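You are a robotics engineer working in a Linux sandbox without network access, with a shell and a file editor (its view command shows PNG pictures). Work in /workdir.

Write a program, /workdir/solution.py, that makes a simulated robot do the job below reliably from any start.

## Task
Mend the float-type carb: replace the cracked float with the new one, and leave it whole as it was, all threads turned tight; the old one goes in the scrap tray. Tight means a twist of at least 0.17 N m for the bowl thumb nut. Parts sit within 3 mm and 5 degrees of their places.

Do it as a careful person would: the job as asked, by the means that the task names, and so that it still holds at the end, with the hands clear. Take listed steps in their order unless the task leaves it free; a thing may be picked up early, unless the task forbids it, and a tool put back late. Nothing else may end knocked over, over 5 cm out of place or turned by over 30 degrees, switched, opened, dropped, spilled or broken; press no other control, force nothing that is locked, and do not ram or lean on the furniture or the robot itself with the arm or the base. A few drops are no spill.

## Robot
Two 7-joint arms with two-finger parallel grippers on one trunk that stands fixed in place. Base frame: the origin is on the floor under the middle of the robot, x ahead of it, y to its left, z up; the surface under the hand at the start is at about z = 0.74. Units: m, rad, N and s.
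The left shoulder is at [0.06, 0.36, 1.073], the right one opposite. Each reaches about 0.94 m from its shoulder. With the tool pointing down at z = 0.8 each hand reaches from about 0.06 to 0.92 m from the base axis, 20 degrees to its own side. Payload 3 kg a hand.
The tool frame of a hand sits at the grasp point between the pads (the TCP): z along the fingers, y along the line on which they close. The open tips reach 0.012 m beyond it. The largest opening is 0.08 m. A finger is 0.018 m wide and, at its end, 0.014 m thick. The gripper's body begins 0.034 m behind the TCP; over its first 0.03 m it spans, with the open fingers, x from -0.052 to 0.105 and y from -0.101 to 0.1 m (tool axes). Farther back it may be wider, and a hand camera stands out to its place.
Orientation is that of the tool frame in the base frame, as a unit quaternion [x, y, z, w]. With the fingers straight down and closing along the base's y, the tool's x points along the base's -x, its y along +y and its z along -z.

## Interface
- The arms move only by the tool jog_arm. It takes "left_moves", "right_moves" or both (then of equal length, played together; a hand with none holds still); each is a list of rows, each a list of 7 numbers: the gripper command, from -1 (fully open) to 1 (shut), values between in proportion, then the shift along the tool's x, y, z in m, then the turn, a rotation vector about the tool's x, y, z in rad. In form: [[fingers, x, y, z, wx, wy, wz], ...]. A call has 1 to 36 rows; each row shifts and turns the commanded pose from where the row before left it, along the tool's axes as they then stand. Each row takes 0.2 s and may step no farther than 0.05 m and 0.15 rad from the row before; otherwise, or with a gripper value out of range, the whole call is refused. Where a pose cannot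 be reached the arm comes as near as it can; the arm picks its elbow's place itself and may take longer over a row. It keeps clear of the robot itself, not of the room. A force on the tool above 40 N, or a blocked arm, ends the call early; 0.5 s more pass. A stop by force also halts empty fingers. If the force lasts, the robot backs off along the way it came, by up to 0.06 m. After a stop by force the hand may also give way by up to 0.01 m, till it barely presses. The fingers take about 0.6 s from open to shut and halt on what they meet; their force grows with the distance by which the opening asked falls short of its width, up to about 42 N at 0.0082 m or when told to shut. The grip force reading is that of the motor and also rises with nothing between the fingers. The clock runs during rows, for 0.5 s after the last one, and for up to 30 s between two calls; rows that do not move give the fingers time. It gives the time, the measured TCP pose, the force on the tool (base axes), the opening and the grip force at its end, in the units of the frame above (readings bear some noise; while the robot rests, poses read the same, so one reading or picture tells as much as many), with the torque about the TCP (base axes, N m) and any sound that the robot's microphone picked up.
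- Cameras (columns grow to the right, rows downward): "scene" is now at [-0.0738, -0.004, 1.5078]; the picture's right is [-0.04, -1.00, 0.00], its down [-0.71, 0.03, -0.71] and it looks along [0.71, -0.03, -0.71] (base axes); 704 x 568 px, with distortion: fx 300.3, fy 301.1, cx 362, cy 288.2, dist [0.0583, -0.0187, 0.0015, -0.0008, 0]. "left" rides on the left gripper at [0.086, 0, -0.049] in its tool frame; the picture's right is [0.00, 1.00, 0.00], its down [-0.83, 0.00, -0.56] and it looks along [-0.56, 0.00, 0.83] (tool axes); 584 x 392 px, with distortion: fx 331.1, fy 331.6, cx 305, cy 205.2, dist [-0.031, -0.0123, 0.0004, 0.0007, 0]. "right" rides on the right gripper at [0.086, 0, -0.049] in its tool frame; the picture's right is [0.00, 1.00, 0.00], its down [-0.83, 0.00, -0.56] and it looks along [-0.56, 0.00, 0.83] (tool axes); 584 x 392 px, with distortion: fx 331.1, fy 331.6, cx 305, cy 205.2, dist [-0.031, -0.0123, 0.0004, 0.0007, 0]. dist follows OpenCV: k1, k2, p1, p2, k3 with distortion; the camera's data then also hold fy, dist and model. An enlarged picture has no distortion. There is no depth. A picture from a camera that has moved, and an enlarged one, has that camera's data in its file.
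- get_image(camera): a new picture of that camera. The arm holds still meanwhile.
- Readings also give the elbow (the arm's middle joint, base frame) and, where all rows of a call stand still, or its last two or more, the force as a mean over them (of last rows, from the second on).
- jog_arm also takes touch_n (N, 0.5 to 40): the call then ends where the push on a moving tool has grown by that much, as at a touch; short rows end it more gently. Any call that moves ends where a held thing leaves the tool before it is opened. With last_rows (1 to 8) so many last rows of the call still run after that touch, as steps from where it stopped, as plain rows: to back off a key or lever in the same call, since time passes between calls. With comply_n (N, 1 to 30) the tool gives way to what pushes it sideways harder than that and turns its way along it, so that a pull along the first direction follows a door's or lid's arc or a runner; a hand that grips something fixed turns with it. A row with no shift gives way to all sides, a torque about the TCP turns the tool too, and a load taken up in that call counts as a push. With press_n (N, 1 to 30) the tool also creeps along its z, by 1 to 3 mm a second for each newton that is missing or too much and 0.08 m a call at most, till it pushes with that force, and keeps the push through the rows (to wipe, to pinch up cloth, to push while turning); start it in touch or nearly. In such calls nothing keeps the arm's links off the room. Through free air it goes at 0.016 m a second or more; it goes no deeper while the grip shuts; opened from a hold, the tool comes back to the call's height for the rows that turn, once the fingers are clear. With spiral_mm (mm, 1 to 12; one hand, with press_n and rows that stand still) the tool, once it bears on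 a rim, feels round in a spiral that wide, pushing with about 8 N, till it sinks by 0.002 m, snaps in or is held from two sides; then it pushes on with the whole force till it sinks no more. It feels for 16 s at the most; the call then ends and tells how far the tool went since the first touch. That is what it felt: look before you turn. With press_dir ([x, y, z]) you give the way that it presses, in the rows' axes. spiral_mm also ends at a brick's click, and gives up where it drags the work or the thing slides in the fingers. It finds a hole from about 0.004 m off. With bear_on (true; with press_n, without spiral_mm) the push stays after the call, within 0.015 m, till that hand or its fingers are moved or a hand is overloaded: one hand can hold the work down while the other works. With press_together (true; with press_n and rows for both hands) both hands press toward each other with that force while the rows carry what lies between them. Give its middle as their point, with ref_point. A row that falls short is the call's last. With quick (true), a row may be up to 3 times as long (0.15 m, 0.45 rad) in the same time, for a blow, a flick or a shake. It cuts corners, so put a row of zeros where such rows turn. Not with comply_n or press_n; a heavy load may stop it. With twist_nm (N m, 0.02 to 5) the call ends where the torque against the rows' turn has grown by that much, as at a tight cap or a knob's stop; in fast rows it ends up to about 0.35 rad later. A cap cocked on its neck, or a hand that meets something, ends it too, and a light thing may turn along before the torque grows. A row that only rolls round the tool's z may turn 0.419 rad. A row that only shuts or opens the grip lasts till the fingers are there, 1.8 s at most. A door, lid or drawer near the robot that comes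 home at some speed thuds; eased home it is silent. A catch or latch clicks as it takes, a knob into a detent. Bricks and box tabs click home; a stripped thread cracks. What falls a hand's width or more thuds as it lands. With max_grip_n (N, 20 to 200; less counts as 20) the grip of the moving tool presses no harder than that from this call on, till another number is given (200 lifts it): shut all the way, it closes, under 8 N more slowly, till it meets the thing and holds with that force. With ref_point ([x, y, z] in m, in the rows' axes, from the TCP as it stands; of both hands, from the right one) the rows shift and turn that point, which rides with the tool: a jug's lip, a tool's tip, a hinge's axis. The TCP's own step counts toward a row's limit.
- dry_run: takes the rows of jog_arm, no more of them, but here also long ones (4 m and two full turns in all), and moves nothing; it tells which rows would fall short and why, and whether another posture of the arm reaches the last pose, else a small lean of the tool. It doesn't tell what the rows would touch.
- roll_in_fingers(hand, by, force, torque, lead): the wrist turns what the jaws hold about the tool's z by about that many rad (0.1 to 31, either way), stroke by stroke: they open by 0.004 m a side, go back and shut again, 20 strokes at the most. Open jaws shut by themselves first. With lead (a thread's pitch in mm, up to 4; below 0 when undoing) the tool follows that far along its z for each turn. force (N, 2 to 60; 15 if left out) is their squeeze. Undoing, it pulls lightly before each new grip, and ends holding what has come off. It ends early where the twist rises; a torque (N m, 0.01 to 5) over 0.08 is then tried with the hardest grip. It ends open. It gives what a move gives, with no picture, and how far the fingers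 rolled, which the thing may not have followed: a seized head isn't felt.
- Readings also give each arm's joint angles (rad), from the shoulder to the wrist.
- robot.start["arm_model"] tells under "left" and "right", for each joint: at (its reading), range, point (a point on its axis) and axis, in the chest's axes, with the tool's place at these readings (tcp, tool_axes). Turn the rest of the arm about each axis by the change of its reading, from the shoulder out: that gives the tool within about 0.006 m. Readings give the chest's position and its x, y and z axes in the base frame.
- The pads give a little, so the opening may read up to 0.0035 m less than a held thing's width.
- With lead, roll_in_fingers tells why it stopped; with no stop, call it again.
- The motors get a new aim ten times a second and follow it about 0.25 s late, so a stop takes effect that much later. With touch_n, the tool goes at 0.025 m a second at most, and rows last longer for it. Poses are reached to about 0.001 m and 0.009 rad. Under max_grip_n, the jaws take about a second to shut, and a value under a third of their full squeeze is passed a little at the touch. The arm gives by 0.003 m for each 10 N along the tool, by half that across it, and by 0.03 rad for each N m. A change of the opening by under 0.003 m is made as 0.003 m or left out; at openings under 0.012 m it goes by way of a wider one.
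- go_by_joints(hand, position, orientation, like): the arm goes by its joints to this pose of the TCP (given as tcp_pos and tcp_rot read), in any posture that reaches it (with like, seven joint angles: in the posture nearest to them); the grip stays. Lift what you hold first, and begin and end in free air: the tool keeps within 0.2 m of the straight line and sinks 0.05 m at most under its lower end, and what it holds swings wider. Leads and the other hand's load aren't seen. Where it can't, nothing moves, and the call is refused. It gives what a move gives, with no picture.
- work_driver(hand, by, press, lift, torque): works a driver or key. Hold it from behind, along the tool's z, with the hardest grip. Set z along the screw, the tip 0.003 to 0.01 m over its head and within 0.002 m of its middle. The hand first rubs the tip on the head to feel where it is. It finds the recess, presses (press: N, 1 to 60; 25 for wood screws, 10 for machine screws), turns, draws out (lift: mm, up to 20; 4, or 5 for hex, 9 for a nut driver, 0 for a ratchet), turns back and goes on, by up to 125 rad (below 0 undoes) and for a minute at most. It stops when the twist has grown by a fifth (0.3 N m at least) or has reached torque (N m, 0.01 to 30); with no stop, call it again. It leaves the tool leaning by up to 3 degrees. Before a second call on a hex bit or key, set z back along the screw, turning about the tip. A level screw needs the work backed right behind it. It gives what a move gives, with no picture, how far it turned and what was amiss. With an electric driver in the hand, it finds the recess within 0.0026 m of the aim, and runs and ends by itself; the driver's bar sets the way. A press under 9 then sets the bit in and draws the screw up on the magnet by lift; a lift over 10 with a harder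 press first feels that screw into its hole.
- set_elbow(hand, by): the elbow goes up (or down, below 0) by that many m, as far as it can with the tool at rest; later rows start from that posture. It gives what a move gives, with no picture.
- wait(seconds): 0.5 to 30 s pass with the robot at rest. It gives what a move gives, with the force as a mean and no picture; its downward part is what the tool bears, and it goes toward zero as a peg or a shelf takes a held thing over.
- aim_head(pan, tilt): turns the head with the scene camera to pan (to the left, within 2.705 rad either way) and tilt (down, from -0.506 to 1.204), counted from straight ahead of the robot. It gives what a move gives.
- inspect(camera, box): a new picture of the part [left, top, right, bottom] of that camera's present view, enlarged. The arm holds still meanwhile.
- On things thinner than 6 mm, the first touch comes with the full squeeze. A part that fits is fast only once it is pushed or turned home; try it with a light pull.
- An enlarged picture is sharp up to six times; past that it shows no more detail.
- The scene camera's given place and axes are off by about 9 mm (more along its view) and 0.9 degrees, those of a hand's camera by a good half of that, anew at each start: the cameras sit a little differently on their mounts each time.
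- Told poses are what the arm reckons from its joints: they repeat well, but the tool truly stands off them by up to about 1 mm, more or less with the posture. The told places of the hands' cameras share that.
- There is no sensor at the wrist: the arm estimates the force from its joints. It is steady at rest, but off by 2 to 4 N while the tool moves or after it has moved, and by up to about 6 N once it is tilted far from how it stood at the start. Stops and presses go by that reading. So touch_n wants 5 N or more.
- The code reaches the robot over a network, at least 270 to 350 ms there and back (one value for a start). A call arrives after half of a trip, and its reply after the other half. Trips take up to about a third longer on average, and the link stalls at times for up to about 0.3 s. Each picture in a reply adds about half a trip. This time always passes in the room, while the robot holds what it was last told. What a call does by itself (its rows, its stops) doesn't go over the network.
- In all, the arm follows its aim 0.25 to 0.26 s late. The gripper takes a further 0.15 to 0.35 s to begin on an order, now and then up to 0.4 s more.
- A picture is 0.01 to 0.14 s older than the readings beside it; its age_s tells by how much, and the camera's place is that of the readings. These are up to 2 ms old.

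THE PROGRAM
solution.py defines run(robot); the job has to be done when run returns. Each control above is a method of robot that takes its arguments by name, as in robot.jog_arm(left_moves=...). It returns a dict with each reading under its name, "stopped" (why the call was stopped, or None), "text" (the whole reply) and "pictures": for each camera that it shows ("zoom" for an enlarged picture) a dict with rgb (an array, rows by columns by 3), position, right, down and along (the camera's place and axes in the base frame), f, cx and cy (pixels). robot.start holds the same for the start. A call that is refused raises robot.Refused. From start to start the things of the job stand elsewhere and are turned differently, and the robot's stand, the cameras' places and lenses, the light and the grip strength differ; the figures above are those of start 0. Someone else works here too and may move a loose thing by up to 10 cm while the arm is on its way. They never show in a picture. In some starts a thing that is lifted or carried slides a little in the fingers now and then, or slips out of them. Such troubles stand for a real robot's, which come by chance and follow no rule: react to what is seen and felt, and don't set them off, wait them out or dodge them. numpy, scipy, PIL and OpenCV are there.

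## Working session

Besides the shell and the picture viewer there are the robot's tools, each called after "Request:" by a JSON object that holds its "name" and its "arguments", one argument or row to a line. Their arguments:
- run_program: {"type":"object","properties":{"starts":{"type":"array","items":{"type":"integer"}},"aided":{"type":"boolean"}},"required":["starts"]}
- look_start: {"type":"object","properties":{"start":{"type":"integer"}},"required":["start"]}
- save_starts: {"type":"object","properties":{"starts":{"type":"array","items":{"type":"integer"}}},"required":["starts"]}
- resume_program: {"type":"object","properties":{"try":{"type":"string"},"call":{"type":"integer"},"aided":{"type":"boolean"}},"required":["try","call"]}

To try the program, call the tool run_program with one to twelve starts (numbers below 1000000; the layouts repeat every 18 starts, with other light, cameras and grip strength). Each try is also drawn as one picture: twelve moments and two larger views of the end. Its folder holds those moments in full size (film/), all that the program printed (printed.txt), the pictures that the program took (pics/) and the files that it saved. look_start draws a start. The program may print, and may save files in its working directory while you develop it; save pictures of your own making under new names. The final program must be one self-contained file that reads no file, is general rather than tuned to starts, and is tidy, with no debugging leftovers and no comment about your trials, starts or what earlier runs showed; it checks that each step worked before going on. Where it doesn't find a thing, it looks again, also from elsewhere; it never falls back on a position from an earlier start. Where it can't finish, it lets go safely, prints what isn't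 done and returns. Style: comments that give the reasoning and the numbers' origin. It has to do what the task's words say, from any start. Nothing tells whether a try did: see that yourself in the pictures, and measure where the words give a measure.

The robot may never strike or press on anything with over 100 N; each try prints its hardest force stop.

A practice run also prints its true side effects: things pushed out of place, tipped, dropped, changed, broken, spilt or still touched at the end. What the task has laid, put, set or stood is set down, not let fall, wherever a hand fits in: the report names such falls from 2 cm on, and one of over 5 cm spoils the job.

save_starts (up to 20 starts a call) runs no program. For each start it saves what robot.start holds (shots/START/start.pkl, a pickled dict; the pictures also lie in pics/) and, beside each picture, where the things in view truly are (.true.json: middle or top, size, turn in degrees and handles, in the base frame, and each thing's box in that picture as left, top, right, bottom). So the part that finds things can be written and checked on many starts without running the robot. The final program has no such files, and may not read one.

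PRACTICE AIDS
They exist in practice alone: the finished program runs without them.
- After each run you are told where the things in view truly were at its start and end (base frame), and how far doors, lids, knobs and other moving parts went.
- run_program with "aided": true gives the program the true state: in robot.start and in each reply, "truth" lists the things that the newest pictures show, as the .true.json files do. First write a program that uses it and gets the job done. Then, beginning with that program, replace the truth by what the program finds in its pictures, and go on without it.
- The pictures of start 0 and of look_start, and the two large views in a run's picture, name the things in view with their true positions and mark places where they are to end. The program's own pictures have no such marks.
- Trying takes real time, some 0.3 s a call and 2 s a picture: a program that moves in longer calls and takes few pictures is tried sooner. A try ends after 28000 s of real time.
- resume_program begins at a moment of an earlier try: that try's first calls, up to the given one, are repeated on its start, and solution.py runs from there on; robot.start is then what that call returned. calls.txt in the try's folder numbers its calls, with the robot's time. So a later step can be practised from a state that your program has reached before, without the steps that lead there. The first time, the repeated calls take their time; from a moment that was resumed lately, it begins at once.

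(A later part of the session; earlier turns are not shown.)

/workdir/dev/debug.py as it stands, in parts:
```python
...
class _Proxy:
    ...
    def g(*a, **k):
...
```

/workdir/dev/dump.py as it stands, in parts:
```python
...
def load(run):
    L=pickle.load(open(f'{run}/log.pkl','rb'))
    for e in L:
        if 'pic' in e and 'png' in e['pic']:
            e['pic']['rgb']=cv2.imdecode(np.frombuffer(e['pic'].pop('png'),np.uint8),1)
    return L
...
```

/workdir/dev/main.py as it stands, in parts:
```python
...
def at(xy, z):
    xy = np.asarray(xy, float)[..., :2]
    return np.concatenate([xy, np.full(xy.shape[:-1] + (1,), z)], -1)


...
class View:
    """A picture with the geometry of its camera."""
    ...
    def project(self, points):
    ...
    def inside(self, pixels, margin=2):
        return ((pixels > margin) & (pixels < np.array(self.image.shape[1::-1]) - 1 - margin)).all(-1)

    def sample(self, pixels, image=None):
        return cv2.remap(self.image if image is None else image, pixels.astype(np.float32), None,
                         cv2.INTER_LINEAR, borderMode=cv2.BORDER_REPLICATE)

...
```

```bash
    return Sighting(placed(pose, np.zeros(3)), pose[3:], (trust * close).sum() / max(seen.sum(), len(seen) / 2), colour)


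FIXED = 1e-5
STANDING = (3 * MM, 3 * MM, FIXED, FIXED, FIXED)
UPRIGHT = (3 * MM, 3 * MM, 3 * MM, FIXED, FIXED)
HELD = (2 * MM, 2 * MM, 2 * MM, 0.03, 0.03)


def convincing(sighting):
    return sighting.edges > 0.4 and sighting.colour > 0.4


def locate(view, part, around, radius, slack=0.0, allowed=None):
    """The part, standing upright within a radius of a place, and within the slack of its height."""
    step = 0.5 * MM if radius < 0.05 else MM
    cells = grid(around, radius + part.radius, step)
    mask = apart(cells, around) <= radius
    if allowed is not None:
        mask &= allowed(cells)
    guesses = []
    for z in around[2] + np.arange(-slack, slack + MM, 3 * MM):
        score = np.mean([ring_match(view, cells, z + height, r, step) for r, height in part.rings], 0) * mask
        guesses += [(value, at(xy, z)) for value, xy in peaks(score, cells, 5, 0.005) if value > 0.25]
    for _, guess in sorted(guesses, key=lambda g: -g[0])[:6]:
        sighting = fit(view, part, guess, UPRIGHT if slack else STANDING)
        if convincing(sighting):
            return sighting
    return None


def best_turn(view, origin, corners):
    """The turn about the vertical at which a chain of edges matches the picture best."""
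    points, tangents = polyline(corners, 0.001)
    image = cv2.GaussianBlur(view.image, (0, 0), max(0.8, 0.25 * MM * view.scale(origin)))
    angles, scores = np.radians(np.arange(0, 360, 1.0)), []
    for angle in angles:
        turn = about_z(angle)
        pixels, normals = view.normals(origin + turn.apply(points), turn.apply(tangents))
        ahead, behind = view.sample(np.stack([pixels + normals, pixels - normals]), image)
        scores.append((np.sqrt(np.linalg.norm(ahead - behind, axis=1)) * view.inside(pixels)).mean())
    return angles[np.argmax(scores)]


def notch_direction(view, part, pos):
    z = part.height
    return best_turn(view, pos, [(0.018, -0.0048, z), (0.013, -0.0048, z), (0.013, 0.0048, z), (0.018, 0.0048, z)])


def find_carbs(view, around, half):
    """Places that look like the carb, best first: a brass bowl over a black plate amid bare wood."""
    step = 0.002
    cells = grid(around, half + 0.1, step)
    light, red, yellow = view.colours(at(cells, around[2]))
    seen = view.inside(view.project(at(cells, around[2])))
    plate = ramp(light, -0.4, -0.7) * ramp(red, 0.25, 0.1) * seen
    wood = ramp(abs(red), 0.15, 0.08) * ramp(abs(yellow), 0.25, 0.15) * ramp(light, -0.7, -0.4) * seen
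    bowl = is_brass(*view.colours(at(cells, around[2] + 0.08)))
    score = (ring_mean(plate, 0.03, 0.055, step) * ring_mean(wood, 0.08, 0.1, step)
             * ring_mean(bowl, 0, 0.025, step) * (apart(cells, around) < half))
    return [at(xy, around[2]) for value, xy in peaks(score, cells, 3, 0.08) if value > 0.03]


def find_tray(view, around, half):
    """Middle and turn of the red square tray that is nearest to a place."""
    step = 0.002
    cells = grid(around, half, step)
    rim = at(cells, around[2] + TRAY_RIM)
    seen = view.inside(view.project(rim))
    red = ((is_red(*view.colours(rim)) > 0.5) & seen).astype(np.uint8)
    red = cv2.morphologyEx(red, cv2.MORPH_OPEN, np.ones((2, 2)))
    found = []
    for contour in cv2.findContours(red, cv2.RETR_EXTERNAL, cv2.CHAIN_APPROX_NONE)[0]:
        corners = cells[contour[:, 0, 1], contour[:, 0, 0]].astype(np.float32)
        middle, sides, degrees = cv2.minAreaRect(corners)
        if 0.085 < min(sides) and max(sides) < 0.14 and cv2.contourArea(corners) > 0.6 * TRAY_SIDE ** 2:
            found.append((at(middle, around[2]), np.radians(degrees)))
    return min(found, key=lambda tray: apart(tray[0], around), default=None)


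def bare_room(view, cells, z, step):
    """For each cell: how far bare bench reaches round it."""
    points = at(cells, z)
    light, red, yellow = (cv2.GaussianBlur(c, (0, 0), 1.0) for c in view.colours(points))
    bare = ((np.hypot(*np.gradient(light)) < 0.05) & (abs(red) < 0.15) & (abs(yellow) < 0.25) & (light > -0.8)
            & view.inside(view.project(points)))
    return cv2.distanceTransform(np.pad(bare, 1).astype(np.uint8), cv2.DIST_L2, 5)[1:-1, 1:-1] * step


def stereo(a, b, table):
    """Points that stand above the bench, from two pictures taken side by side."""
    base = np.linalg.norm(b.eye - a.eye)
    right = (b.eye - a.eye) / base
    down = np.cross(a.axes[:, 2], right)
    down /= np.linalg.norm(down)
    focal = a.focal[0]
    u, v = np.meshgrid(np.arange(-430, 300) / focal, np.arange(-205, 190) / focal)
    rays = u[..., None] * right + v[..., None] * down + np.cross(right, down)
    pixels = a.project(a.eye + rays)
    pair = a.sample(pixels).astype(np.uint8), b.sample(b.project(b.eye + rays)).astype(np.uint8)
    matcher = cv2.StereoSGBM_create(16, 112, 7, P1=1200, P2=4800, disp12MaxDiff=1, uniquenessRatio=10,
                                    speckleWindowSize=120, speckleRange=2, mode=cv2.STEREO_SGBM_MODE_HH)
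    shift = matcher.compute(*pair) / 16
    points = a.eye + rays * (focal * base / np.maximum(shift, 1))[..., None]
    grey = cv2.GaussianBlur(pair[0].astype(np.float32).mean(2), (0, 0), 1.0)
    across, along = (cv2.blur(abs(g), (7, 7)) for g in np.gradient(grey))
    good = (shift > 16) & a.inside(pixels) & b.inside(b.project(points)) & (along > 0.25 * across)
    points = points[good]
    if not len(points):
        return points
    counts, levels = np.histogram(points[:, 2] - table, np.arange(-0.02, 0.021, 0.002))
    points[:, 2] -= levels[counts.argmax()] + 0.001
    points = points[(points[:, 2] > table + 0.018) & (points[:, 2] < table + 0.2)]
    boxes, counts = np.unique(np.round(points / 0.006), axis=0, return_counts=True)
    return boxes[counts >= 8] * 0.006


# ---------------------------------------------------------------- moving

def clearance(points, pos, rot, opening):
    """The least distance from the points to the hand, on its way in along the fingers."""
    x, y, z = rot.inv().apply(points[apart(points, pos) < 0.25] - pos).T
    jaw = opening / 2
    boxes = ((-0.009, 0.009, jaw, jaw + 0.015, TIP), (-0.012, 0.012, jaw, jaw + 0.027, -0.004),
             (-0.028, 0.028, -1, 0.102, -0.034), (-0.052, 0, -1, 0.016, -0.043),
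             (0.072, 0.108, -1, 0.014, -0.048), (0, 0.108, -1, 0.014, -0.066), (-0.05, 0.05, -1, 0.05, -0.11))
    least = 1.0
    for x0, x1, y0, y1, front in boxes:
        gap = np.stack([np.maximum(x0 - x, x - x1), np.maximum(y0 - abs(y), abs(y) - y1), z - front])
        distance = np.linalg.norm(np.maximum(gap, 0), axis=0) + np.minimum(gap.max(0), 0)
        least = distance.min(initial=least)
    return least


class Hand:
    """One arm with its gripper and camera."""

    def __init__(self, robot, name):
        self.robot, self.name = robot, name
        self.side = 1 if name == 'left' else -1
        self.reading = start = robot.start
        self.shoulder = np.add(start['chest position'], start['arm_model'][name]['point'][0])
        self.yaws = sorted((1.0 * self.side, -3.8 * self.side))
        self.aim = (self.yaw, 0.0)
        self.fingers = -1.0
        self.mount, self.calibrated, self.wood = np.zeros(6), False, None
        self.lens = dict(start['pictures'][name])
        self.lens['position'] = self.lens['position'] - self.pos
        self.lens_rot = self.rot

    @property
    def pos(self):
        return np.array(self.reading[self.name + '_tcp_pos'])

    @property
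    def rot(self):
        return Rot.from_quat(self.reading[self.name + '_tcp_rot'])

    @property
    def yaw(self):
        x, y, _ = self.rot.apply([0, 1, 0])
        middle = np.mean(self.yaws)
        return middle + wrap(np.arctan2(-x, y) - middle)

    @property
    def width(self):
        return self.reading[self.name + '_gripper_width']

    def within_turn(self, yaw):
        """The same direction as a yaw that the wrist can take, or None."""
        yaw = np.mean(self.yaws) + wrap(yaw - np.mean(self.yaws))
        return yaw if self.yaws[0] - 0.3 <= yaw <= self.yaws[1] + 0.3 else None

    def reaches(self, pos, rot=DOWN):
        axis = rot.apply(UP)
        wrist = pos - 0.207 * axis - self.shoulder
        along = wrist @ axis
        return np.hypot(along, np.linalg.norm(wrist - along * axis) - 0.088) < 0.712

    def nearest(self, pos):
        pos = np.array(pos)
        while not self.reaches(pos) and apart(pos, self.shoulder) > 0.5:
            pos[:2] += 0.005 * (self.shoulder - pos)[:2] / apart(pos, self.shoulder)
        return pos

    def play(self, rows, **options):
        """Plays rows of shift and turn; False if they were stopped."""
        rows = [[self.fingers, *map(float, row)] for row in rows]
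        for first in range(0, len(rows), 36):
            self.reading = self.robot.jog_arm(**{self.name + '_moves': rows[first:first + 36]}, **options)
            if self.reading['stopped']:
                return False
        return True

    def go(self, pos, yaw=None, tilt=0.0, pace=0.04, **options):
        if yaw is not None:
            self.aim = (yaw, tilt)
        swing = self.aim[0] - self.yaw
        upright = about_z(-self.yaw) * self.rot
        lean = (upright.inv() * orientation(0.0, self.aim[1])).as_rotvec()
        way = pos - self.pos
        count = int(max(np.linalg.norm(way) / pace, (abs(swing) + np.linalg.norm(lean)) / 0.145)) + 1
        share = np.linspace(0, 1, count + 1)
        rots = about_z(self.yaw + share * swing) * upright * Rot.from_rotvec(np.outer(share, lean))
        back = rots[:-1].inv()
        return self.play(np.c_[back.apply(way / count), (back * rots[1:]).as_rotvec()], **options)

    def feel_to(self, pos):
        """Goes there unless something is in the way."""
        for _ in range(2):
            if self.go(pos, touch_n=8) or np.linalg.norm(self.pos - pos) < MM:
                return True
        return False

    def touch_down(self, depth, force=6):
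        return not self.go(self.pos - depth * UP, pace=1.2 * MM, touch_n=force)

    def settle(self, pos):
        for _ in range(6):
            if apart(self.pos, pos) < 0.25 * MM and abs(self.pos[2] - pos[2]) < 0.7 * MM:
                break
            self.go(pos)

    def rise(self, z):
        """Backs out along the fingers."""
        axis = orientation(*self.aim).apply(UP)
        if self.pos[2] < z - 0.003:
            self.go(self.pos + axis * (z - self.pos[2]) / axis[2])

    def set_opening(self, opening):
        self.fingers = float(np.clip(1 - opening / 0.04, -1, 1))

    def jaws(self, opening, **options):
        self.set_opening(opening)
        self.play(np.zeros((2, 6)), **options)

    def holds(self, part):
        return abs(self.width - part.width) < 0.002

    def roll(self, angle, pitch=0.0, pace=0.4, **options):
        """Turns clockwise about the fingers' axis, following a thread of that pitch."""
        count = int(np.ceil(abs(angle) / pace - 1e-6)) or 1
        done = self.play([[0, 0, pitch * angle / count / (2 * np.pi), 0, 0, angle / count]] * count, **options)
        self.aim = (self.yaw, 0.0)
        return done

    def look(self, point=None, half=None):
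        """The camera's whole picture, or an enlarged square round a point."""
        if point is None:
            picture = self.robot.get_image(camera=self.name)['pictures'][self.name]
        else:
            turn = self.rot * self.lens_rot.inv()
            lens = {**self.lens, **{key: turn.apply(self.lens[key]) for key in ('position', 'right', 'down', 'along')}}
            lens['position'] = lens['position'] + self.pos
            whole = View(lens, self.rot, self.mount)
            size = np.array(whole.image.shape[1::-1])
            reach = np.clip(half * whole.scale(point), 50, 130) * np.array([size[0] / size[1], 1])
            middle = np.clip(whole.project(point), reach, size - reach)
            box = [int(v) for v in (*(middle - reach), *(middle + reach))]
            picture = self.robot.inspect(camera=self.name, box=box)['pictures']['zoom']
        return View(picture, self.rot, self.mount, self.wood)


# ---------------------------------------------------------------- the job

@dataclass
class Hold:
    """How a part sits in the fingers."""
    offset: np.ndarray
    seen: np.ndarray
    lean: np.ndarray
    edges: float
    notch: float


CALIBRATION = ((0, 0, 0, 0.1), (0.5, 0, 0, 0.1), (1, 0, 0, 0.13), (1, 0.05, 0.05, 0.035), (1, 0.05, -0.05, 0.035),
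               (1, 0, 0, 0.024), (0.5, 0, 0, 0.024), (0, 0, 0, 0.024))


def solve_mount(sights, top):
    """The camera's true mount, and the true place of a point seen from several poses."""
    def misfit(x):
        errors = [x[:3] / 0.008, x[3:6] / 0.01]
        for view, seen in sights:
            view.remount(x[:6])
            due = view.local(at(x[6:], top[2]))
            errors.append([*(due[:2] - seen[:2] * due[2] / seen[2]) / (0.15 * MM), (due[2] - seen[2]) / (0.03 * due[2])])
        return np.concatenate(errors)

    result = least_squares(misfit, np.r_[np.zeros(6), top[:2]], x_scale=MM, loss='soft_l1')
    return result.x[:6], at(result.x[6:], top[2]), abs(result.fun[6:]).max()


class Job:
    def __init__(self, robot):
        self.robot = robot
        self.hands = [Hand(robot, 'right'), Hand(robot, 'left')]
        self.parts = self.nut, self.washer, self.bowl, self.old, self.new = make_parts()
        self.table = 0.74
        self.hand = self.worker = self.carb = self.facing = self.tray = self.hold = None
        self.surveys = []

    # ------------------------------------------------ getting about

    def travel(self, pos, yaw=0.0, tilt=0.0):
        hand, level = self.hand, self.table + TRAVEL
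        hand.rise(level)
        if pos[2] < level - 0.003 and apart(hand.pos, pos) > 0.003:
            hand.go(at(pos, level), yaw, tilt)
        if not hand.go(pos, yaw, tilt):
            raise Stuck('the arm was blocked on its way')

    def rest(self, hand):
        hand.rise(self.table + TRAVEL + 0.1)
        hand.go(np.array([0.42, 0.46 * hand.side, self.table + 0.34]), 0.0)

    def use(self, hand):
        if hand is not self.hand:
            if self.hand:
                self.rest(self.hand)
            self.hand = hand
        return hand

    def look_from(self, pos, yaw=0.0):
        hand = self.hand
        self.travel(hand.nearest(pos), hand.within_turn(yaw))
        view = hand.look()
        if hand.wood is None:
            view.learn_wood(at(pos, self.table))
            hand.wood = view.wood
        return view

    def on_carb(self, part):
        return part.pos is not None and apart(part.pos, self.carb) < 0.008

    def in_tray(self, pos):
        return self.tray is not None and abs(about_z(-self.tray[1]).apply(pos - self.tray[0])[:2]).max() < 0.04

    def floor(self, pos):
        x, y, _ = about_z(-self.facing).apply(pos - self.carb)
        on_plate = PLATE[0] < x < PLATE[1] and abs(y) < PLATE[2]
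        return self.table + (PLATE[3] if on_plate else TRAY_FLOOR if self.in_tray(pos) else 0)

    def seat(self, part):
        return self.carb + part.seat * UP

    # ------------------------------------------------ learning the place

    def find_carb(self):
        for hand in self.hands:
            self.rest(hand)
        front = np.array([0.62, 0.0, self.table])
        for pan in (0.0, 0.4, -0.4):
            self.robot.aim_head(pan=pan, tilt=0.85)
            view = View(self.robot.inspect(camera='scene', box=[182, 150, 542, 440])['pictures']['zoom'])
            view.learn_wood(front)
            tray = find_tray(view, front, 0.45)
            for guess in find_carbs(view, front, 0.35):
                self.use(min(self.hands, key=lambda hand: apart(hand.shoulder, guess)
                             + (0.04 if tray and apart(hand.shoulder, tray[0]) > 0.76 else 0)))
                for near in find_carbs(self.look_from(guess + [-0.06, 0, 0.26]), guess, 0.08)[:1]:
                    self.nut.pos = near + self.nut.seat * UP
                    sights = self.calibrate(self.nut)
                    if sights:
                        self.worker, self.tray = self.hand, tray
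                        return sights
        raise Stuck('the carb was not found')

    def calibrate(self, part):
        hand, sights = self.hand, []
        top = part.pos + part.height * UP
        hand.set_opening(0.08)
        for half_turns, *offset in CALIBRATION:
            yaw = -hand.side * np.pi * half_turns
            pos = top - orientation(yaw).apply(offset)
            pos[2] = max(pos[2], self.table + 0.135)
            hand.go(hand.nearest(pos), yaw)
            view = hand.look(top, 0.045 if len(sights) < 3 else part.radius + 0.015)
            sighting = locate(view, part, top - part.height * UP, 0.035, slack=0.018)
            if sighting:
                sights.append((view, view.local(sighting.pos + part.height * UP)))
                hand.mount, top, worst = solve_mount(sights, top)
            elif not sights:
                break
        hand.calibrated = len(sights) >= len(CALIBRATION) - 1 and worst < 5
        if not hand.calibrated:
            hand.mount = np.zeros(6)
            return None
        part.pos = top - part.height * UP
        return sights

    def measure_carb(self):
        sights, hand, nut = self.find_carb(), self.hand, self.nut
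        hand.jaws(0)
        hand.go(nut.pos + (nut.height + TIP + 0.007) * UP)
        if not hand.touch_down(0.025):
            raise Stuck('the thumb nut was not felt where it was seen')
        hand.mount, top, _ = solve_mount(sights, at(nut.pos, hand.pos[2] - TIP))
        self.table = top[2] - nut.height - nut.seat
        self.carb = at(top, self.table)
        for part in (nut, self.washer, self.bowl, self.old):
            part.pos = self.seat(part)
        hand.set_opening(0.08)
        view = self.look_from(self.carb + [-0.02, 0, 0.24])
        self.facing = best_turn(view, self.carb, rectangle(*PLATE))

    def viewpoints(self, last):
        """Places to look from, the likeliest first."""
        if last is not None:
            yield at(last, self.table + TRAVEL), 0.0
        for x, y, yaw in ((-0.1, 0, 0), (-0.06, 0.16, 0), (-0.06, -0.16, 0), (-0.03, 0, np.pi),
                          (-0.28, 0.15, 0), (-0.28, -0.15, 0), (-0.15, 0.36, 0), (-0.15, -0.36, 0)):
            yield self.carb + [x, y, 0.26], yaw

    def find_tray(self):
        last = self.tray[0] if self.tray else None
        for pos, yaw in self.viewpoints(last):
            tray = find_tray(self.look_from(pos + [-0.02, 0, 0.02], yaw), at(pos, self.table), 0.3)
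            if tray:
                self.tray = tray
                if apart(self.hand.pos, self.hand.nearest(at(tray[0], self.hand.pos[2]))) < 0.05:
                    return
                return self.find_tray()
        raise Stuck('the scrap tray was not found')

    def spot(self, view, part):
        """The part's place, if this picture shows it on the stud or lying about."""
        if part.pos is not None and view.inside(view.project(self.carb + STUD_TIP * UP), 15):
            on_axis = [fit(view, part, self.carb + z * UP, (0.4 * MM, 0.4 * MM, MM, 0.03, 0.03))
                       for z in np.arange(part.seat, max(part.guided, part.seat + 0.02) + 0.003, 0.002)]
            best = max(on_axis, key=lambda s: s.edges * s.colour)
            if best.edges > 0.5 and best.colour > 0.5:
                return best.pos

        def unhidden(cells):
            share = (0.085 - part.height) / (view.eye[2] - self.table - part.height)
            return (apart(cells + share * (view.eye[:2] - cells), self.carb) > 0.02) & (apart(cells, self.carb) > 0.02)

        middle = view.eye + view.axes[:, 2] * (self.table - view.eye[2]) / view.axes[2, 2]
        sighting = locate(view, part, at(middle, self.table), 0.27, allowed=unhidden)
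        if sighting is None:
            return None
        top = sighting.pos + part.height * UP
        raised = self.floor(sighting.pos) - self.table
        return sighting.pos + (view.eye - top) * raised / (view.eye - top)[2]

    def find(self, part):
        for pos, yaw in self.viewpoints(part.pos):
            found = self.spot(self.look_from(pos, yaw), part)
            if found is not None:
                part.pos = found
                return
        raise Stuck(f'the {part.name} was not found')

    def known_shapes(self, without):
        """Points on the carb, the tray and the parts."""
        body = [polyline(rectangle(-0.034, 0.034, 0.029, z), 0.004)[0] for z in (0.02, 0.04, 0.056)]
        body += [polyline([(0, -0.043, 0.045), (0, 0.036, 0.045)], 0.004)[0], circle(0.029) + 0.06 * UP,
                 polyline([(0, 0, 0.06), (0, 0, STUD_TIP)], 0.004)[0], polyline([(-0.02, 0, 0.06), (-0.02, 0, 0.078)], 0.004)[0]]
        shapes = [self.carb + about_z(self.facing).apply(np.concatenate(body))]
        if self.tray:
            half = TRAY_SIDE / 2
            shapes += [self.tray[0] + about_z(self.tray[1]).apply(polyline(rectangle(-half, half, half, z), 0.004)[0])
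                       for z in (TRAY_RIM / 2, TRAY_RIM)]
        shapes += [part.pos + circle(part.radius) + z * UP for part in self.parts
                   if part is not without and part.pos is not None for z in (part.height / 2, part.height)]
        return np.concatenate(shapes)

    def obstacles(self, around, without):
        """Points on all that stands near a place."""
        cloud = next((cloud for place, cloud in self.surveys if apart(place, around) < 0.1), None)
        if cloud is None:
            pos = self.hand.nearest(at(around, self.table + 0.24) + [-0.04, -0.02 * self.hand.side, 0])
            views = [self.look_from(pos + [0, 0.04 * self.hand.side * i, 0]) for i in (0, 1)]
            cloud = stereo(*views[::self.hand.side], self.table)
            known = [(self.carb, 0.06)] + [(p.pos, p.radius + 0.012) for p in self.parts if p.pos is not None]
            for middle, radius in known + ([(self.tray[0], 0.08)] if self.tray else []):
                cloud = cloud[apart(cloud, middle) > radius]
            self.surveys.append((around, cloud))
        return np.concatenate([cloud, self.known_shapes(without)])

    # ------------------------------------------------ taking and leaving parts

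    def grasp_height(self, part, tilt):
        return part.grip - TIP + TIP * np.cos(tilt) + 0.009 * abs(np.sin(tilt))

    def mounting_yaw(self, notch):
        """The worker's yaw that brings a notch, at that angle from the hand's yaw, over the key."""
        return self.worker.within_turn(self.facing + np.pi - notch)

    def choose_grasp(self, part, to_carb, shunned):
        points, options = self.obstacles(part.pos, part), []
        for hand in self.hands:
            for tilt in (0.0, 0.35, -0.35, 0.7):
                pos = part.pos + self.grasp_height(part, tilt) * UP
                for yaw in np.radians(np.arange(-220, 221, 10)):
                    rot = orientation(yaw, tilt)
                    if not hand.yaws[0] <= yaw <= hand.yaws[1] or not hand.reaches(pos, rot):
                        continue
                    room = clearance(points, pos, rot, part.width + 0.014)
                    cost = 0.02 * abs(yaw) + 2 * abs(tilt) + np.interp(room, [-0.02, 0, 0.004, 0.02], [20, 3, 0.8, 0])
                    cost += 0.2 * (hand is not self.hand)
                    cost += 5 * sum(h is hand and t == tilt and abs(wrap(y - yaw)) < 0.3 for h, y, t in shunned)
                    if to_carb:
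                        cost += 0.5 * (not self.fit_to_mount(hand, part, yaw, tilt))
                    elif part is self.old and self.tray:
                        cost += 0.5 * (not hand.reaches(self.tray[0] + 0.025 * UP))
                    options.append((cost, room, hand, yaw, tilt))
        if not options:
            raise Stuck(f'the {part.name} is out of reach')
        return min(options, key=lambda option: option[0])[2:]

    def fit_to_mount(self, hand, part, yaw, tilt):
        notch = part.notch - yaw
        return hand is self.worker and tilt == 0 and (
            part is not self.new or abs(np.sin(notch)) < 0.75 and self.mounting_yaw(notch) is not None)

    def look_closely(self, part):
        view = self.hand.look(part.pos + part.height * UP, part.radius + 0.015)
        sighting = locate(view, part, part.pos, 0.012)
        if sighting and part is self.new:
            part.notch = notch_direction(view, part, sighting.pos)
        return sighting

    def look_in_hand(self, part, offset):
        hand = self.hand
        foot = hand.pos + hand.rot.apply(offset)
        sighting = fit(hand.look(foot + 0.5 * part.height * UP, part.radius + 0.008), part, foot, HELD)
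        back = hand.rot.inv()
        return back.apply(sighting.pos - hand.pos), back.apply([*sighting.lean, 0]), sighting.edges

    def close_on(self, part):
        hand = self.hand
        hand.jaws(0, max_grip_n=42)
        if not hand.holds(part):
            hand.jaws(part.width + 0.014)
            return False
        offset = hand.rot.inv().apply(part.pos - hand.pos) * [1, 0, 1]
        self.hold = Hold(offset, *self.look_in_hand(part, offset), part.notch - hand.yaw)
        return True

    def take(self, part, to_carb, shunned):
        """Picks a part up from where it lies."""
        if part is self.new:
            self.travel(self.hand.nearest(at(part.pos, self.table + TRAVEL)))
            self.look_closely(part)
        grasp = hand, yaw, tilt = self.choose_grasp(part, to_carb, shunned)
        self.use(hand)
        if not hand.calibrated:
            self.find(part)
            self.calibrate(part)
            return False
        axis, above = orientation(yaw, tilt).apply(UP), self.grasp_height(part, tilt) * UP
        hand.set_opening(part.width + 0.014)
        self.travel(part.pos + above + axis * (self.table + TRAVEL - (part.pos + above)[2]) / axis[2], yaw, tilt)
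        sighting = self.look_closely(part)
        if sighting is None:
            return False
        part.pos = sighting.pos
        pos = part.pos + above
        clear = hand.feel_to(pos - axis * (part.height - part.grip + TIP + 0.012))
        if clear:
            sighting = locate(hand.look(part.pos + part.height * UP, part.radius + 0.015), part, part.pos, 0.012)
            if sighting is None or apart(sighting.pos, part.pos) > 0.002:
                return False
            clear = hand.feel_to(pos - 0.003 * axis)
        if not clear:
            shunned.append(grasp)
            return False
        if part is self.washer:
            hand.touch_down(0.006)
            hand.go(hand.pos + 0.001 * UP)
        else:
            hand.go(pos)
        return self.close_on(part)

    def take_off(self, part):
        """Lifts a part off the stud."""
        hand = self.use(self.worker)
        pos = at(self.carb, part.pos[2] + part.grip)
        hand.set_opening(part.width + 0.014)
        self.travel(at(pos, self.table + TRAVEL), hand.yaws[0] if part is self.nut else 0.0)
        if not hand.feel_to(pos + 0.002 * UP):
            return False
        hand.settle(pos)
        if not self.close_on(part) or part is self.nut and not self.unscrew():
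            return False
        if not hand.go(at(pos, self.table + STUD_TIP + part.grip + 0.006), touch_n=15):
            hand.jaws(part.width + 0.014)
            return False
        return True

    def still_holding(self, part):
        if not self.hand.holds(part):
            self.hand.set_opening(0.06)
        return self.hand.holds(part)

    def set_down(self, part, place, yaw, points=None):
        """Lowers the held part onto a level place and lets go if it stands there."""
        hand, tilt = self.hand, self.hand.aim[1]
        pos = place - orientation(yaw, tilt).apply(self.hold.offset)
        axis = orientation(yaw, tilt).apply(UP)
        self.travel(pos + axis * (self.table + TRAVEL - pos[2]) / axis[2], yaw, tilt)
        if not self.still_holding(part):
            part.pos = place
            return True
        hand.feel_to(pos - 0.008 * axis)
        touched = hand.touch_down(0.013)
        error = hand.pos[2] - pos[2]
        if hand.holds(part) and not (touched and -0.003 < error < 0.008):
            return False
        part.pos = place
        hand.jaws(part.width + 0.008)
        return True

    def park(self, part):
        hand = self.hand
        for x, y in ((-0.14, 0), (-0.22, 0.1), (-0.22, -0.1), (-0.14, 0), (-0.26, 0)):
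            wanted = self.carb + [x, y, 0]
            self.travel(at(wanted, self.table + TRAVEL) + [-0.03, 0, 0.02], 0.0, hand.aim[1])
            if not self.still_holding(part):
                part.pos = wanted
                return
            cells = grid(wanted, 0.16, 0.002)
            room = bare_room(hand.look(), cells, self.table, 0.002)
            places = at(cells[::4, ::4][room[::4, ::4] > part.radius + 0.022], self.table)
            points = self.obstacles(wanted, part)
            for place in places[np.argsort(apart(places, wanted))]:
                pos = place + part.grip * UP
                if (all(h.reaches(pos) for h in self.hands)
                        and clearance(points, pos, orientation(0.0, hand.aim[1]), part.width + 0.014) > 0.015):
                    if self.set_down(part, place, 0.0):
                        return
                    break
        raise Stuck(f'no free place was found for the {part.name}')

    def scrap(self, part):
        hand = self.hand
        for _ in range(3):
            self.find_tray()
            place = self.tray[0] + TRAY_FLOOR * UP
            pos = place + part.grip * UP
            if not self.still_holding(part):
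                part.pos = hand.pos
                return
            if not hand.reaches(pos):
                break
            points = self.obstacles(place, part)
            yaw = max(np.arange(*hand.yaws, 0.1), key=lambda y: min(
                clearance(points, pos, orientation(y), part.width + 0.008), 0.012) - 0.001 * abs(y))
            if self.set_down(part, place, yaw):
                return
        self.park(part)

    def put_on(self, part):
        """Lowers the held part over the stud to its seat."""
        hand, hold = self.hand, self.hold
        yaw = self.mounting_yaw(hold.notch) if part is self.new else hand.yaws[1] if part is self.nut else 0.0
        offset = np.array([hold.offset[0], hold.seen[1], hold.offset[2]])

        def over(height):
            return self.carb + height * UP - orientation(yaw).apply(offset)

        self.travel(over(STUD_TIP + 0.015), yaw)
        if not self.still_holding(part):
            part.pos = self.seat(part)
            return
        seen, lean, edges = self.look_in_hand(part, hold.offset)
        if np.linalg.norm(seen - hold.seen) > 1.0 * MM or edges < 0.6 * hold.edges:
            return self.park(part)
        hand.feel_to(over(part.guided + 0.003))
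        hand.settle(over(part.guided + 0.003))
        goal = over(STUD_TIP - 0.002 if part is self.nut else part.seat)[2]
        for attempt in range(3):
            hand.touch_down(hand.pos[2] - goal + 0.004, 8)
            if hand.pos[2] < goal + 0.0012 or not hand.holds(part):
                break
            hand.play(np.zeros((2, 6)), press_n=8, spiral_mm=2.5)
        else:
            hand.go(at(hand.pos, over(STUD_TIP + 0.006)[2]), touch_n=15)
            return self.park(part)
        part.pos = self.seat(part)
        if part is self.nut:
            self.screw_on()
        hand.jaws(part.width + 0.01)

    # ------------------------------------------------ the thread

    def comes_away(self):
        """Pulls lightly at the held nut; True if it follows."""
        hand = self.hand
        before = hand.pos[2]
        hand.play([[0, 0, -0.002, 0, 0, 0]] * 2)
        free = hand.pos[2] - before > 0.0015
        if not free:
            hand.play([[0, 0, 0.004, 0, 0, 0]])
        return free

    def grip_anew(self, yaw, z):
        hand = self.hand
        hand.jaws(self.nut.width + 0.011)
        hand.roll(hand.yaw - yaw)
        hand.settle(at(self.carb, z))
        hand.jaws(0)
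        return hand.holds(self.nut)

    def unscrew(self):
        hand, nut = self.hand, self.nut
        low, high = hand.yaws
        for stroke in range(12):
            if stroke and not self.grip_anew(low, nut.pos[2] + nut.grip):
                break
            before = hand.yaw
            hand.roll(before - high, PITCH)
            nut.pos = nut.pos + PITCH * (hand.yaw - before) / (2 * np.pi) * UP
            if nut.pos[2] > self.table + STUD_TIP - 0.004 and self.comes_away():
                return hand.holds(nut)
        hand.jaws(nut.width + 0.011)
        return False

    def screw_on(self):
        hand, nut = self.hand, self.nut
        low, high = hand.yaws
        height = hand.pos[2] + hand.rot.apply(self.hold.offset)[2]
        hand.roll(hand.yaw - low, PITCH, press_n=5)
        if self.comes_away():
            raise Stuck('the thumb nut did not take the thread')
        height -= 0.5 * PITCH
        for _ in range(14):
            self.grip_anew(high, max(height, self.seat(nut)[2]) + nut.grip)
            before = hand.yaw
            ran = hand.roll(before - low, PITCH, twist_nm=0.25)
            height -= PITCH * (before - hand.yaw) / (2 * np.pi)
            if not ran and height < self.seat(nut)[2] + 0.0015:
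                break
        for _ in range(3):
            self.grip_anew(high - 1.0, self.seat(nut)[2] + nut.grip)
            hand.roll(1.2, pace=0.15)
            self.grip_anew(hand.yaw, self.seat(nut)[2] + nut.grip)
            if not hand.roll(0.6, pace=0.1, twist_nm=0.3):
                self.tight = True
                return

    # ------------------------------------------------ the steps

    def bring(self, part, goal):
        """Brings a part to the 'bench', the 'tray' or the 'carb', and sees that it is there."""
        shunned = []
        for attempt in range(12):
            if attempt or not self.on_carb(part):
                self.find(part)
            if self.on_carb(part):
                if goal == 'carb' and abs(part.pos[2] - self.seat(part)[2]) < 0.0015:
                    return
                held = self.take_off(part)
            elif goal == 'bench' or goal == 'tray' and self.in_tray(part.pos):
                return
            else:
                held = self.take(part, goal == 'carb', shunned)
            hand = self.hand
            if not held:
                continue
            if goal == 'tray' and hand.aim[1] == 0 and hand.reaches(self.tray[0] + 0.025 * UP):
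                self.scrap(part)
            elif goal == 'carb' and not self.on_carb(part) and self.fit_to_mount(hand, part, *hand.aim):
                self.put_on(part)
            else:
                self.park(part)
        raise Stuck(f'the {part.name} could not be brought to the {goal}')

    def run(self):
        self.measure_carb()
        self.find_tray()
        self.find(self.new)
        self.obstacles(self.carb + [-0.14, 0, 0], None)
        for part in (self.nut, self.washer, self.bowl):
            self.bring(part, 'bench')
        self.bring(self.old, 'tray')
        for part in (self.new, self.bowl, self.washer, self.nut):
            self.bring(part, 'carb')
        self.rest(self.hand)


def run(robot):
    job = Job(robot)
    try:
        job.run()
    except Stuck as trouble:
        print('Not done:', trouble)
E
cat > dev/debug.py <<'E'


# ================= practice-only logging =================
import pickle as _pk, traceback as _tb, time as _tm
np.set_printoptions(precision=4, suppress=True, linewidth=220)
_L = dict(views=[], text=[], t=0.0, truth={}, depth=0, calls=0)
_NAMES = {'thumb nut': 'bowl thumb nut', 'fibre washer': 'fiber washer'}
def _say(*a):
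    _L['text'].append(f"{_L['calls']:3d} {_L['t']:6.1f} " + ' ' * _L['depth'] + ' '.join(str(x) for x in a))
def _s(x):
    if isinstance(x, Part): return x.name
    if isinstance(x, Hand): return x.name
    if isinstance(x, View): return f"v{getattr(x,'id','?')}"
    if isinstance(x, Sighting): return f"S({x.pos} lean={np.degrees(x.lean).round(1)} e={x.edges:.2f} c={x.colour:.2f})"
    if isinstance(x, (float, np.floating)): return f'{x:.4g}'
    if isinstance(x, np.ndarray): return str(x) if x.size < 8 else f'<{x.shape}>'
    if isinstance(x, (tuple, list)): return '(' + ','.join(_s(y) for y in x[:4]) + ')'
    if callable(x): return 'fn'
    return str(x)
def _true(part):
    t = _L['truth'].get(_NAMES.get(part.name, part.name))
    return '' if t is None else f"TRUE {t['centre'][:2]} z{t['foot_top_z']} yaw{t['yaw']} tilt{t['tilt']}"
class _Proxy:
    def __init__(s, robot): s._r = robot; s.start = robot.start; s.Refused = robot.Refused
    def __getattr__(s, name):
        f = getattr(s._r, name)
        def call(**k):
            r = f(**k); _L['calls'] += 1
            if 't' in r: _L['t'] = r['t']
            if r.get('pictures'): _L['truth'] = {t['name']: t for t in r.get('truth', []) if 'centre' in t}
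            if name == 'jog_arm':
                h = 'left' if 'left_moves' in k else 'right'; rows = k[h + '_moves']
                o = {a: b for a, b in k.items() if not a.endswith('moves')}
                R = Rot.from_quat(r[h + '_tcp_rot']); ax = R.apply(UP); y = R.apply([0, 1, 0])
                _say('.', h[0], len(rows), o or '', np.array(r[h + '_tcp_pos']), f"y{np.arctan2(-y[0],y[1]):.2f} ax{ax[0]:.3f},{ax[1]:.3f}", 'F', r[h + '_wrist_force'], 'Tz', r[h + '_torque'][2],
                     'w', r[h + '_gripper_width'], 'STOP ' + r['stopped'][8:90] if r['stopped'] else '')
                for l in r['text'].split('\n'):
                    if not l.startswith(('t:', 'left_', 'right_', 'chest', 'head pan', 'left joints allow', 'right joints allow', 'stops so far', 'stopped in')): _say('   |', l[:200])
            return r
        return call
_vinit = View.__init__
def _view_init(self, picture, *a, **k):
    _vinit(self, picture, *a, **k)
    if _L.get('lens') is not None and any(picture['rgb'] is r for r in _L['lens']): return
    self.id = len(_L['views'])
    p = {a: b for a, b in picture.items() if a != 'rgb'}
    _L['views'].append(dict(pic=p, jpg=cv2.imencode('.jpg', picture['rgb'][..., ::-1], [1, 96, cv2.IMWRITE_JPEG_SAMPLING_FACTOR, cv2.IMWRITE_JPEG_SAMPLING_FACTOR_444])[1].tobytes(), tool=self.tool.as_quat(),
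                            mount=a[1] if len(a) > 1 else np.zeros(6), wood=self.wood, truth=_L['truth'], call=_L['calls'], uses=[],
                            hand=getattr(_L['job'].hand, 'name', None), tcp=getattr(_L['job'].hand, 'pos', None)))
View.__init__ = _view_init
def _trace(owner, name, enter=True):
    f = owner[name] if isinstance(owner, dict) else getattr(owner, name)
    def g(*a, **k):
        args = a if isinstance(owner, dict) else a[1:]
        head = name + ' ' + ' '.join(_s(x) for x in args)
        if enter: _say('>', head)
        _L['depth'] += 1; t0 = _tm.process_time()
        try: r = f(*a, **k)
        finally: _L['depth'] -= 1
        part = next((x for x in args if isinstance(x, Part)), None); view = next((x for x in args if isinstance(x, View)), None)
        if view is not None and hasattr(view, 'id'):
            _L['views'][view.id]['uses'].append((name, [x.name if isinstance(x, Part) else x for x in args if not isinstance(x, View) and not callable(x)], vars(r) if isinstance(r, Sighting) else r if name != 'stereo' else None))
            _L['views'][view.id]['wood'] = view.wood
        if not enter or r is not None: _say('<', name if enter else head, '=', _s(r), _true(part) if part is not None and not enter else '', f'[{_tm.process_time()-t0:.1f}s]' if not enter else '')
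        return r
    if isinstance(owner, dict): owner[name] = g
    else: setattr(owner, name, g)
for _n in ('locate', 'notch_direction', 'find_carbs', 'find_tray', 'stereo', 'bare_room', 'locate_on_edge'):
    if _n in globals(): _trace(globals(), _n, False)
_fit = fit
def fit(view, part, pos, spread, **k):
    r = _fit(view, part, pos, spread, **k)
    if hasattr(view, 'id'): _L['views'][view.id]['uses'].append(('fit', [part.name, pos, spread], vars(r)))
    return r
_solve = solve_mount
def solve_mount(sights, top):
    r = _solve(sights, top)
    if len(sights) > 6: _say('mount', (r[0][:3] * 1e3).round(2), np.degrees(r[0][3:]).round(2), r[1], round(r[2], 1))
    return r
for _n in ('spot', 'look_in_hand', 'choose_grasp', 'comes_away'): _trace(Job, _n, False)
for _n in [n for n in vars(Job) if n in ('measure_carb', 'calibrate', 'find_tray', 'find', 'take', 'take_off', 'set_down', 'park', 'scrap', 'put_on', 'unscrew', 'screw_on', 'bring', 'tighten', 'topple', 'right_up', 'seat_on', 'finish')]: _trace(Job, _n)
_jinit = Job.__init__
def _job_init(self, robot):
    _L['job'] = self; _L['lens'] = [robot.start['pictures'][h]['rgb'] for h in ('left', 'right')]
    _jinit(self, robot)
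Job.__init__ = _job_init
_run = run
def run(robot):
    try: _run(_Proxy(robot))
    except Exception:
        _say(_tb.format_exc()); print(_tb.format_exc()[-500:])
    finally:
        j = _L['job']
        open('log.txt', 'w').write('\n'.join(_L['text']) + '\n')
        _pk.dump(dict(views=_L['views'], carb=j.carb, table=j.table, facing=j.facing, mounts={h.name: h.mount for h in j.hands}), open('views.pkl', 'wb'))
        print('t', _L['t'], 'calls', _L['calls'])
E
cat > build.sh <<'E'
#!/bin/bash
cat dev/main.py dev/debug.py > solution.py; python -c "import ast;ast.parse(open('solution.py').read())"
E
chmod +x build.sh; ./build.sh
cat > dev/t4.py <<'E'
import sys,pickle,time; sys.path.insert(0,'dev')
from main import *; from dump import load
np.set_printoptions(precision=4,suppress=True,linewidth=200)
M=pickle.load(open('dev/mounts.pkl','rb'))
nut,washer,bowl,old,new=make_parts()
for st in (1,3,5,7,10,11):
    L=load(f'runs/011_start{st}')
    T={t['name']:t for e in L[:4] for t in e['truth'] if 'centre' in t}
    C=at(T['float bowl']['centre'],0.74)
    v=View(L[1]['pic']); front=np.array([0.62,0,0.74]); v.learn_wood(front)
    print(st,'scene',[c-C for c in find_carbs(v,front,0.35)],find_tray(v,front,0.45),T['scrap tray']['centre'],T['scrap tray']['yaw'])
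    V=[View(e['pic'],Rot.from_quat(e['read'][e['cam']+'_tcp_rot']),M[st]) for e in L[2:13]]
    V[0].learn_wood(C)
    for v in V: v.wood=V[0].wood
    t=find_tray(V[0],C,0.3)
    print('  hand',[c-C for c in find_carbs(V[0],C,0.08)],t and (t[0],np.degrees(t[1])),'facing',np.degrees(best_turn(V[0],C,rectangle(*PLATE))))
    for k in (2,4): print('  nut',locate(V[k],nut,C+0.1*UP,0.035,slack=0.018))
    t0=time.time(); s=locate(V[8],new,C,0.27); print('  float',s,round(time.time()-t0,2))
    s=locate(V[9],new,at(T['new float']['centre'],0.74),0.012); print('  close',s,s and np.degrees(notch_direction(V[9],new,s.pos)),T['new float']['centre'],T['new float']['yaw']+90)
    print('  cloud',len(stereo(V[0],V[1],0.74)), bare_room(V[0],grid(C,0.16,0.002),0.74,0.002).max())
E
python dev/t4.py
```

```text
1 scene [array([0.02, 0.  , 0.  ]), array([ 0.176, -0.226,  0.   ]), array([-0.06 ,  0.006,  0.   ])] (array([ 0.5619, -0.1065,  0.74  ]), np.float64(0.16910155795902768)) [0.564, -0.109, 0.754] -80.0
  hand [array([ 0.008, -0.002,  0.   ])] (array([ 0.5686, -0.1044,  0.74  ]), np.float64(9.462319374084473)) facing 180.0
  nut Sighting(pos=array([ 0.6729, -0.0001,  0.8364]), lean=array([ 0., -0.]), edges=np.float64(0.5645500754012542), colour=np.float64(1.0))
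  nut Sighting(pos=array([ 0.6702, -0.0014,  0.8413]), lean=array([0., 0.]), edges=np.float64(0.8653611879091005), colour=np.float64(0.9786031511094835))
  float Sighting(pos=array([ 0.6715, -0.0962,  0.74  ]), lean=array([ 0., -0.]), edges=np.float64(0.9079279375903179), colour=np.float64(1.0)) 0.18
  close Sighting(pos=array([ 0.6717, -0.0961,  0.74  ]), lean=array([ 0., -0.]), edges=np.float64(0.6925279914988258), colour=np.float64(1.0)) 199.0 [0.672, -0.096, 0.749] 201.0
  cloud 2646 0.054756593
3 scene [array([ 0.   , -0.004,  0.   ]), array([ 0.198, -0.016,  0.   ]), array([ 0.158, -0.166,  0.   ])] (array([ 0.7624, -0.1724,  0.74  ]), np.float64(0.29145668259340807)) [0.778, -0.173, 0.754] -74.0
  hand [array([ 0.006, -0.002,  0.   ])] (array([ 0.7732, -0.1671,  0.74  ]), np.float64(14.826483726501467)) facing 180.0
  nut Sighting(pos=array([0.7718, 0.0001, 0.8365]), lean=array([-0., -0.]), edges=np.float64(0.5745821583027743), colour=np.float64(1.0))
  nut Sighting(pos=array([ 0.7695, -0.0011,  0.841 ]), lean=array([0., 0.]), edges=np.float64(0.8594545117851828), colour=np.float64(0.814742194281684))
  float Sighting(pos=array([ 0.675 , -0.0082,  0.74  ]), lean=array([-0.,  0.]), edges=np.float64(0.8646050602025379), colour=np.float64(1.0)) 0.15
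  close Sighting(pos=array([ 0.6748, -0.008 ,  0.74  ]), lean=array([0., 0.]), edges=np.float64(0.6457448529370259), colour=np.float64(1.0)) 86.0 [0.676, -0.009, 0.749] 85.0
  cloud 2827 0.053544194
5 scene [array([0.008, 0.004, 0.   ]), array([0.126, 0.208, 0.   ]), array([ 0.132, -0.134,  0.   ])] (array([ 0.6927, -0.2023,  0.74  ]), np.float64(0.2310902941771208)) [0.709, -0.216, 0.754] -76.0
  hand [array([0.006, 0.   , 0.   ])] (array([ 0.7034, -0.2078,  0.74  ]), np.float64(14.420777320861818)) facing 180.0
  nut Sighting(pos=array([ 0.6701, -0.0997,  0.8394]), lean=array([-0., -0.]), edges=np.float64(0.8439224658369207), colour=np.float64(1.0))
  nut Sighting(pos=array([ 0.67  , -0.1008,  0.841 ]), lean=array([ 0., -0.]), edges=np.float64(0.8525555669044962), colour=np.float64(1.0))
  float Sighting(pos=array([0.7533, 0.1146, 0.74  ]), lean=array([-0., -0.]), edges=np.float64(0.8670969174776463), colour=np.float64(0.9370127783881294)) 0.16
  close None None [0.74, 0.115, 0.749] 18.0
  cloud 2535 0.046393793
7 scene [array([0.026, 0.02 , 0.   ]), array([-0.054,  0.026,  0.   ])] (array([ 0.6308, -0.2481,  0.74  ]), np.float64(1.1201352750253064)) [0.628, -0.277, 0.754] -116.0
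  hand [array([ 0.006, -0.002,  0.   ])] (array([ 0.6218, -0.2684,  0.74  ]), np.float64(63.43495178222657)) facing 179.0
  nut Sighting(pos=array([ 0.6732, -0.05  ,  0.8361]), lean=array([-0., -0.]), edges=np.float64(0.5903450733906513), colour=np.float64(1.0))
  nut Sighting(pos=array([ 0.6705, -0.0496,  0.8391]), lean=array([ 0., -0.]), edges=np.float64(0.767902711621758), colour=np.float64(0.9900458653767904))
  float Sighting(pos=array([0.4884, 0.0553, 0.74  ]), lean=array([-0., -0.]), edges=np.float64(0.9502011337721279), colour=np.float64(1.0)) 0.16
  close Sighting(pos=array([0.4892, 0.0555, 0.74  ]), lean=array([ 0., -0.]), edges=np.float64(0.7775554326228323), colour=np.float64(1.0)) 218.0 [0.489, 0.056, 0.749] 220.0
  cloud 2121 0.054
10 scene [array([ 0.  , -0.01,  0.  ]), array([ 0.142, -0.246,  0.   ]), array([ 0.194, -0.096,  0.   ])] (array([ 0.5877, -0.0718,  0.74  ]), np.float64(1.3473199602400419)) [0.604, -0.067, 0.754] -104.0
  hand [array([ 0.004, -0.002,  0.   ])] (array([ 0.601 , -0.0626,  0.74  ]), np.float64(76.67550659179688)) facing 175.0
  nut Sighting(pos=array([0.6707, 0.0498, 0.8374]), lean=array([ 0., -0.]), edges=np.float64(0.6835654122488839), colour=np.float64(1.0))
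  nut Sighting(pos=array([0.669 , 0.0496, 0.8393]), lean=array([0., 0.]), edges=np.float64(0.7956317200952646), colour=np.float64(1.0))
  float Sighting(pos=array([0.5464, 0.1507, 0.74  ]), lean=array([-0., -0.]), edges=np.float64(0.8239185134799494), colour=np.float64(1.0)) 0.16
  close Sighting(pos=array([0.5468, 0.1511, 0.74  ]), lean=array([ 0., -0.]), edges=np.float64(0.7495828088308345), colour=np.float64(0.987407366434733)) 126.0 [0.549, 0.151, 0.749] 125.0
  cloud 2565 0.048
11 scene [array([0.022, 0.006, 0.   ]), array([-0.058,  0.006,  0.   ])] (array([ 0.7331, -0.0883,  0.74  ]), np.float64(1.0146300205421277)) [0.743, -0.102, 0.754] -120.0
  hand [array([ 0.006, -0.002,  0.   ])] (array([ 0.7347, -0.0938,  0.74  ]), np.float64(60.068492889404304)) facing 180.0
  nut Sighting(pos=array([0.7238, 0.0993, 0.8334]), lean=array([ 0., -0.]), edges=np.float64(0.46434410250916774), colour=np.float64(1.0))
  nut Sighting(pos=array([0.7193, 0.1003, 0.8404]), lean=array([ 0., -0.]), edges=np.float64(0.8332715715680804), colour=np.float64(1.0))
  float Sighting(pos=array([0.6111, 0.0642, 0.74  ]), lean=array([-0., -0.]), edges=np.float64(0.9724463313990246), colour=np.float64(0.9425225787692599)) 0.16
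  close Sighting(pos=array([0.6116, 0.0641, 0.74  ]), lean=array([0., 0.]), edges=np.float64(0.7749365657740246), colour=np.float64(0.8977876239352756)) 337.0 [0.612, 0.065, 0.749] -24.0
  cloud 2673 0.052
```

```bash
cd /workdir; cat > dev/t5.py <<'E'
import sys,pickle,time; sys.path.insert(0,'dev')
from main import *; from dump import load
np.set_printoptions(precision=1,suppress=True,linewidth=200)
M=pickle.load(open('dev/mounts.pkl','rb'))
for st in (1,3,5,7,10,11):
    L=load(f'runs/011_start{st}')
    T={t['name']:t for e in L[:4] for t in e['truth'] if 'centre' in t}
    C=at(T['float bowl']['centre'],0.74)
    V=[View(e['pic'],Rot.from_quat(e['read'][e['cam']+'_tcp_rot']),M[st]) for e in L[2:13]]
    for v in (V[0],V[2],V[5]):
      out=[]
      for ax,sg,rng in((0,-1,(-0.05,0.05)),(0,1,(0.04,0.055)),(1,1,(-0.03,0.03)),(1,-1,(-0.03,0.03))):
        d=np.arange(0.035,0.07,0.00025); w=np.linspace(*rng,60)
        P=np.zeros((len(d),60,3)); P[...,ax]=sg*d[:,None]; P[...,1-ax]=w; P[...,2]=0.006; P+=C
        uv=v.project(P); I=v.sample(uv).mean(2); g=np.median(np.gradient(I,axis=0),1)*v.inside(uv).mean(1)
        out.append(d[g.argmax()]*1e3 if g.max()>1 else 0)
      print(st,np.array(out),end=' | ')
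    print()
E
python dev/t5.py
```

```text
1 [47.  43.5 60.3 63. ] | 1 [45.  43.3 61.3 62. ] | 1 [ 0.  45.8 61.5 61.5] | 
3 [47.3 40.5 59.3 63. ] | 3 [ 0.  42.5 61.  61.8] | 3 [ 0.  35.8 61.8 61.5] | 
5 [48. 47. 62.  0.] | 5 [ 0.  49.  61.8 61. ] | 5 [ 0.  36.  61.8 61.3] | 
7 [47.8 41.5 59.8 62.8] | 7 [ 0.  43.8 61.  61.5] | 7 [ 0.  37.3 61.3 61.3] | 
10 [49.8 38.5 59.  62.8] | 10 [ 0.  40.5 60.5 61.8] | 10 [ 0.  0. 61. 61.] | 
11 [48.3 39.5 60.3 62.3] | 11 [44.5 41.  60.5 61.8] | 11 [ 0.   0.  60.8 61.5] | 
```

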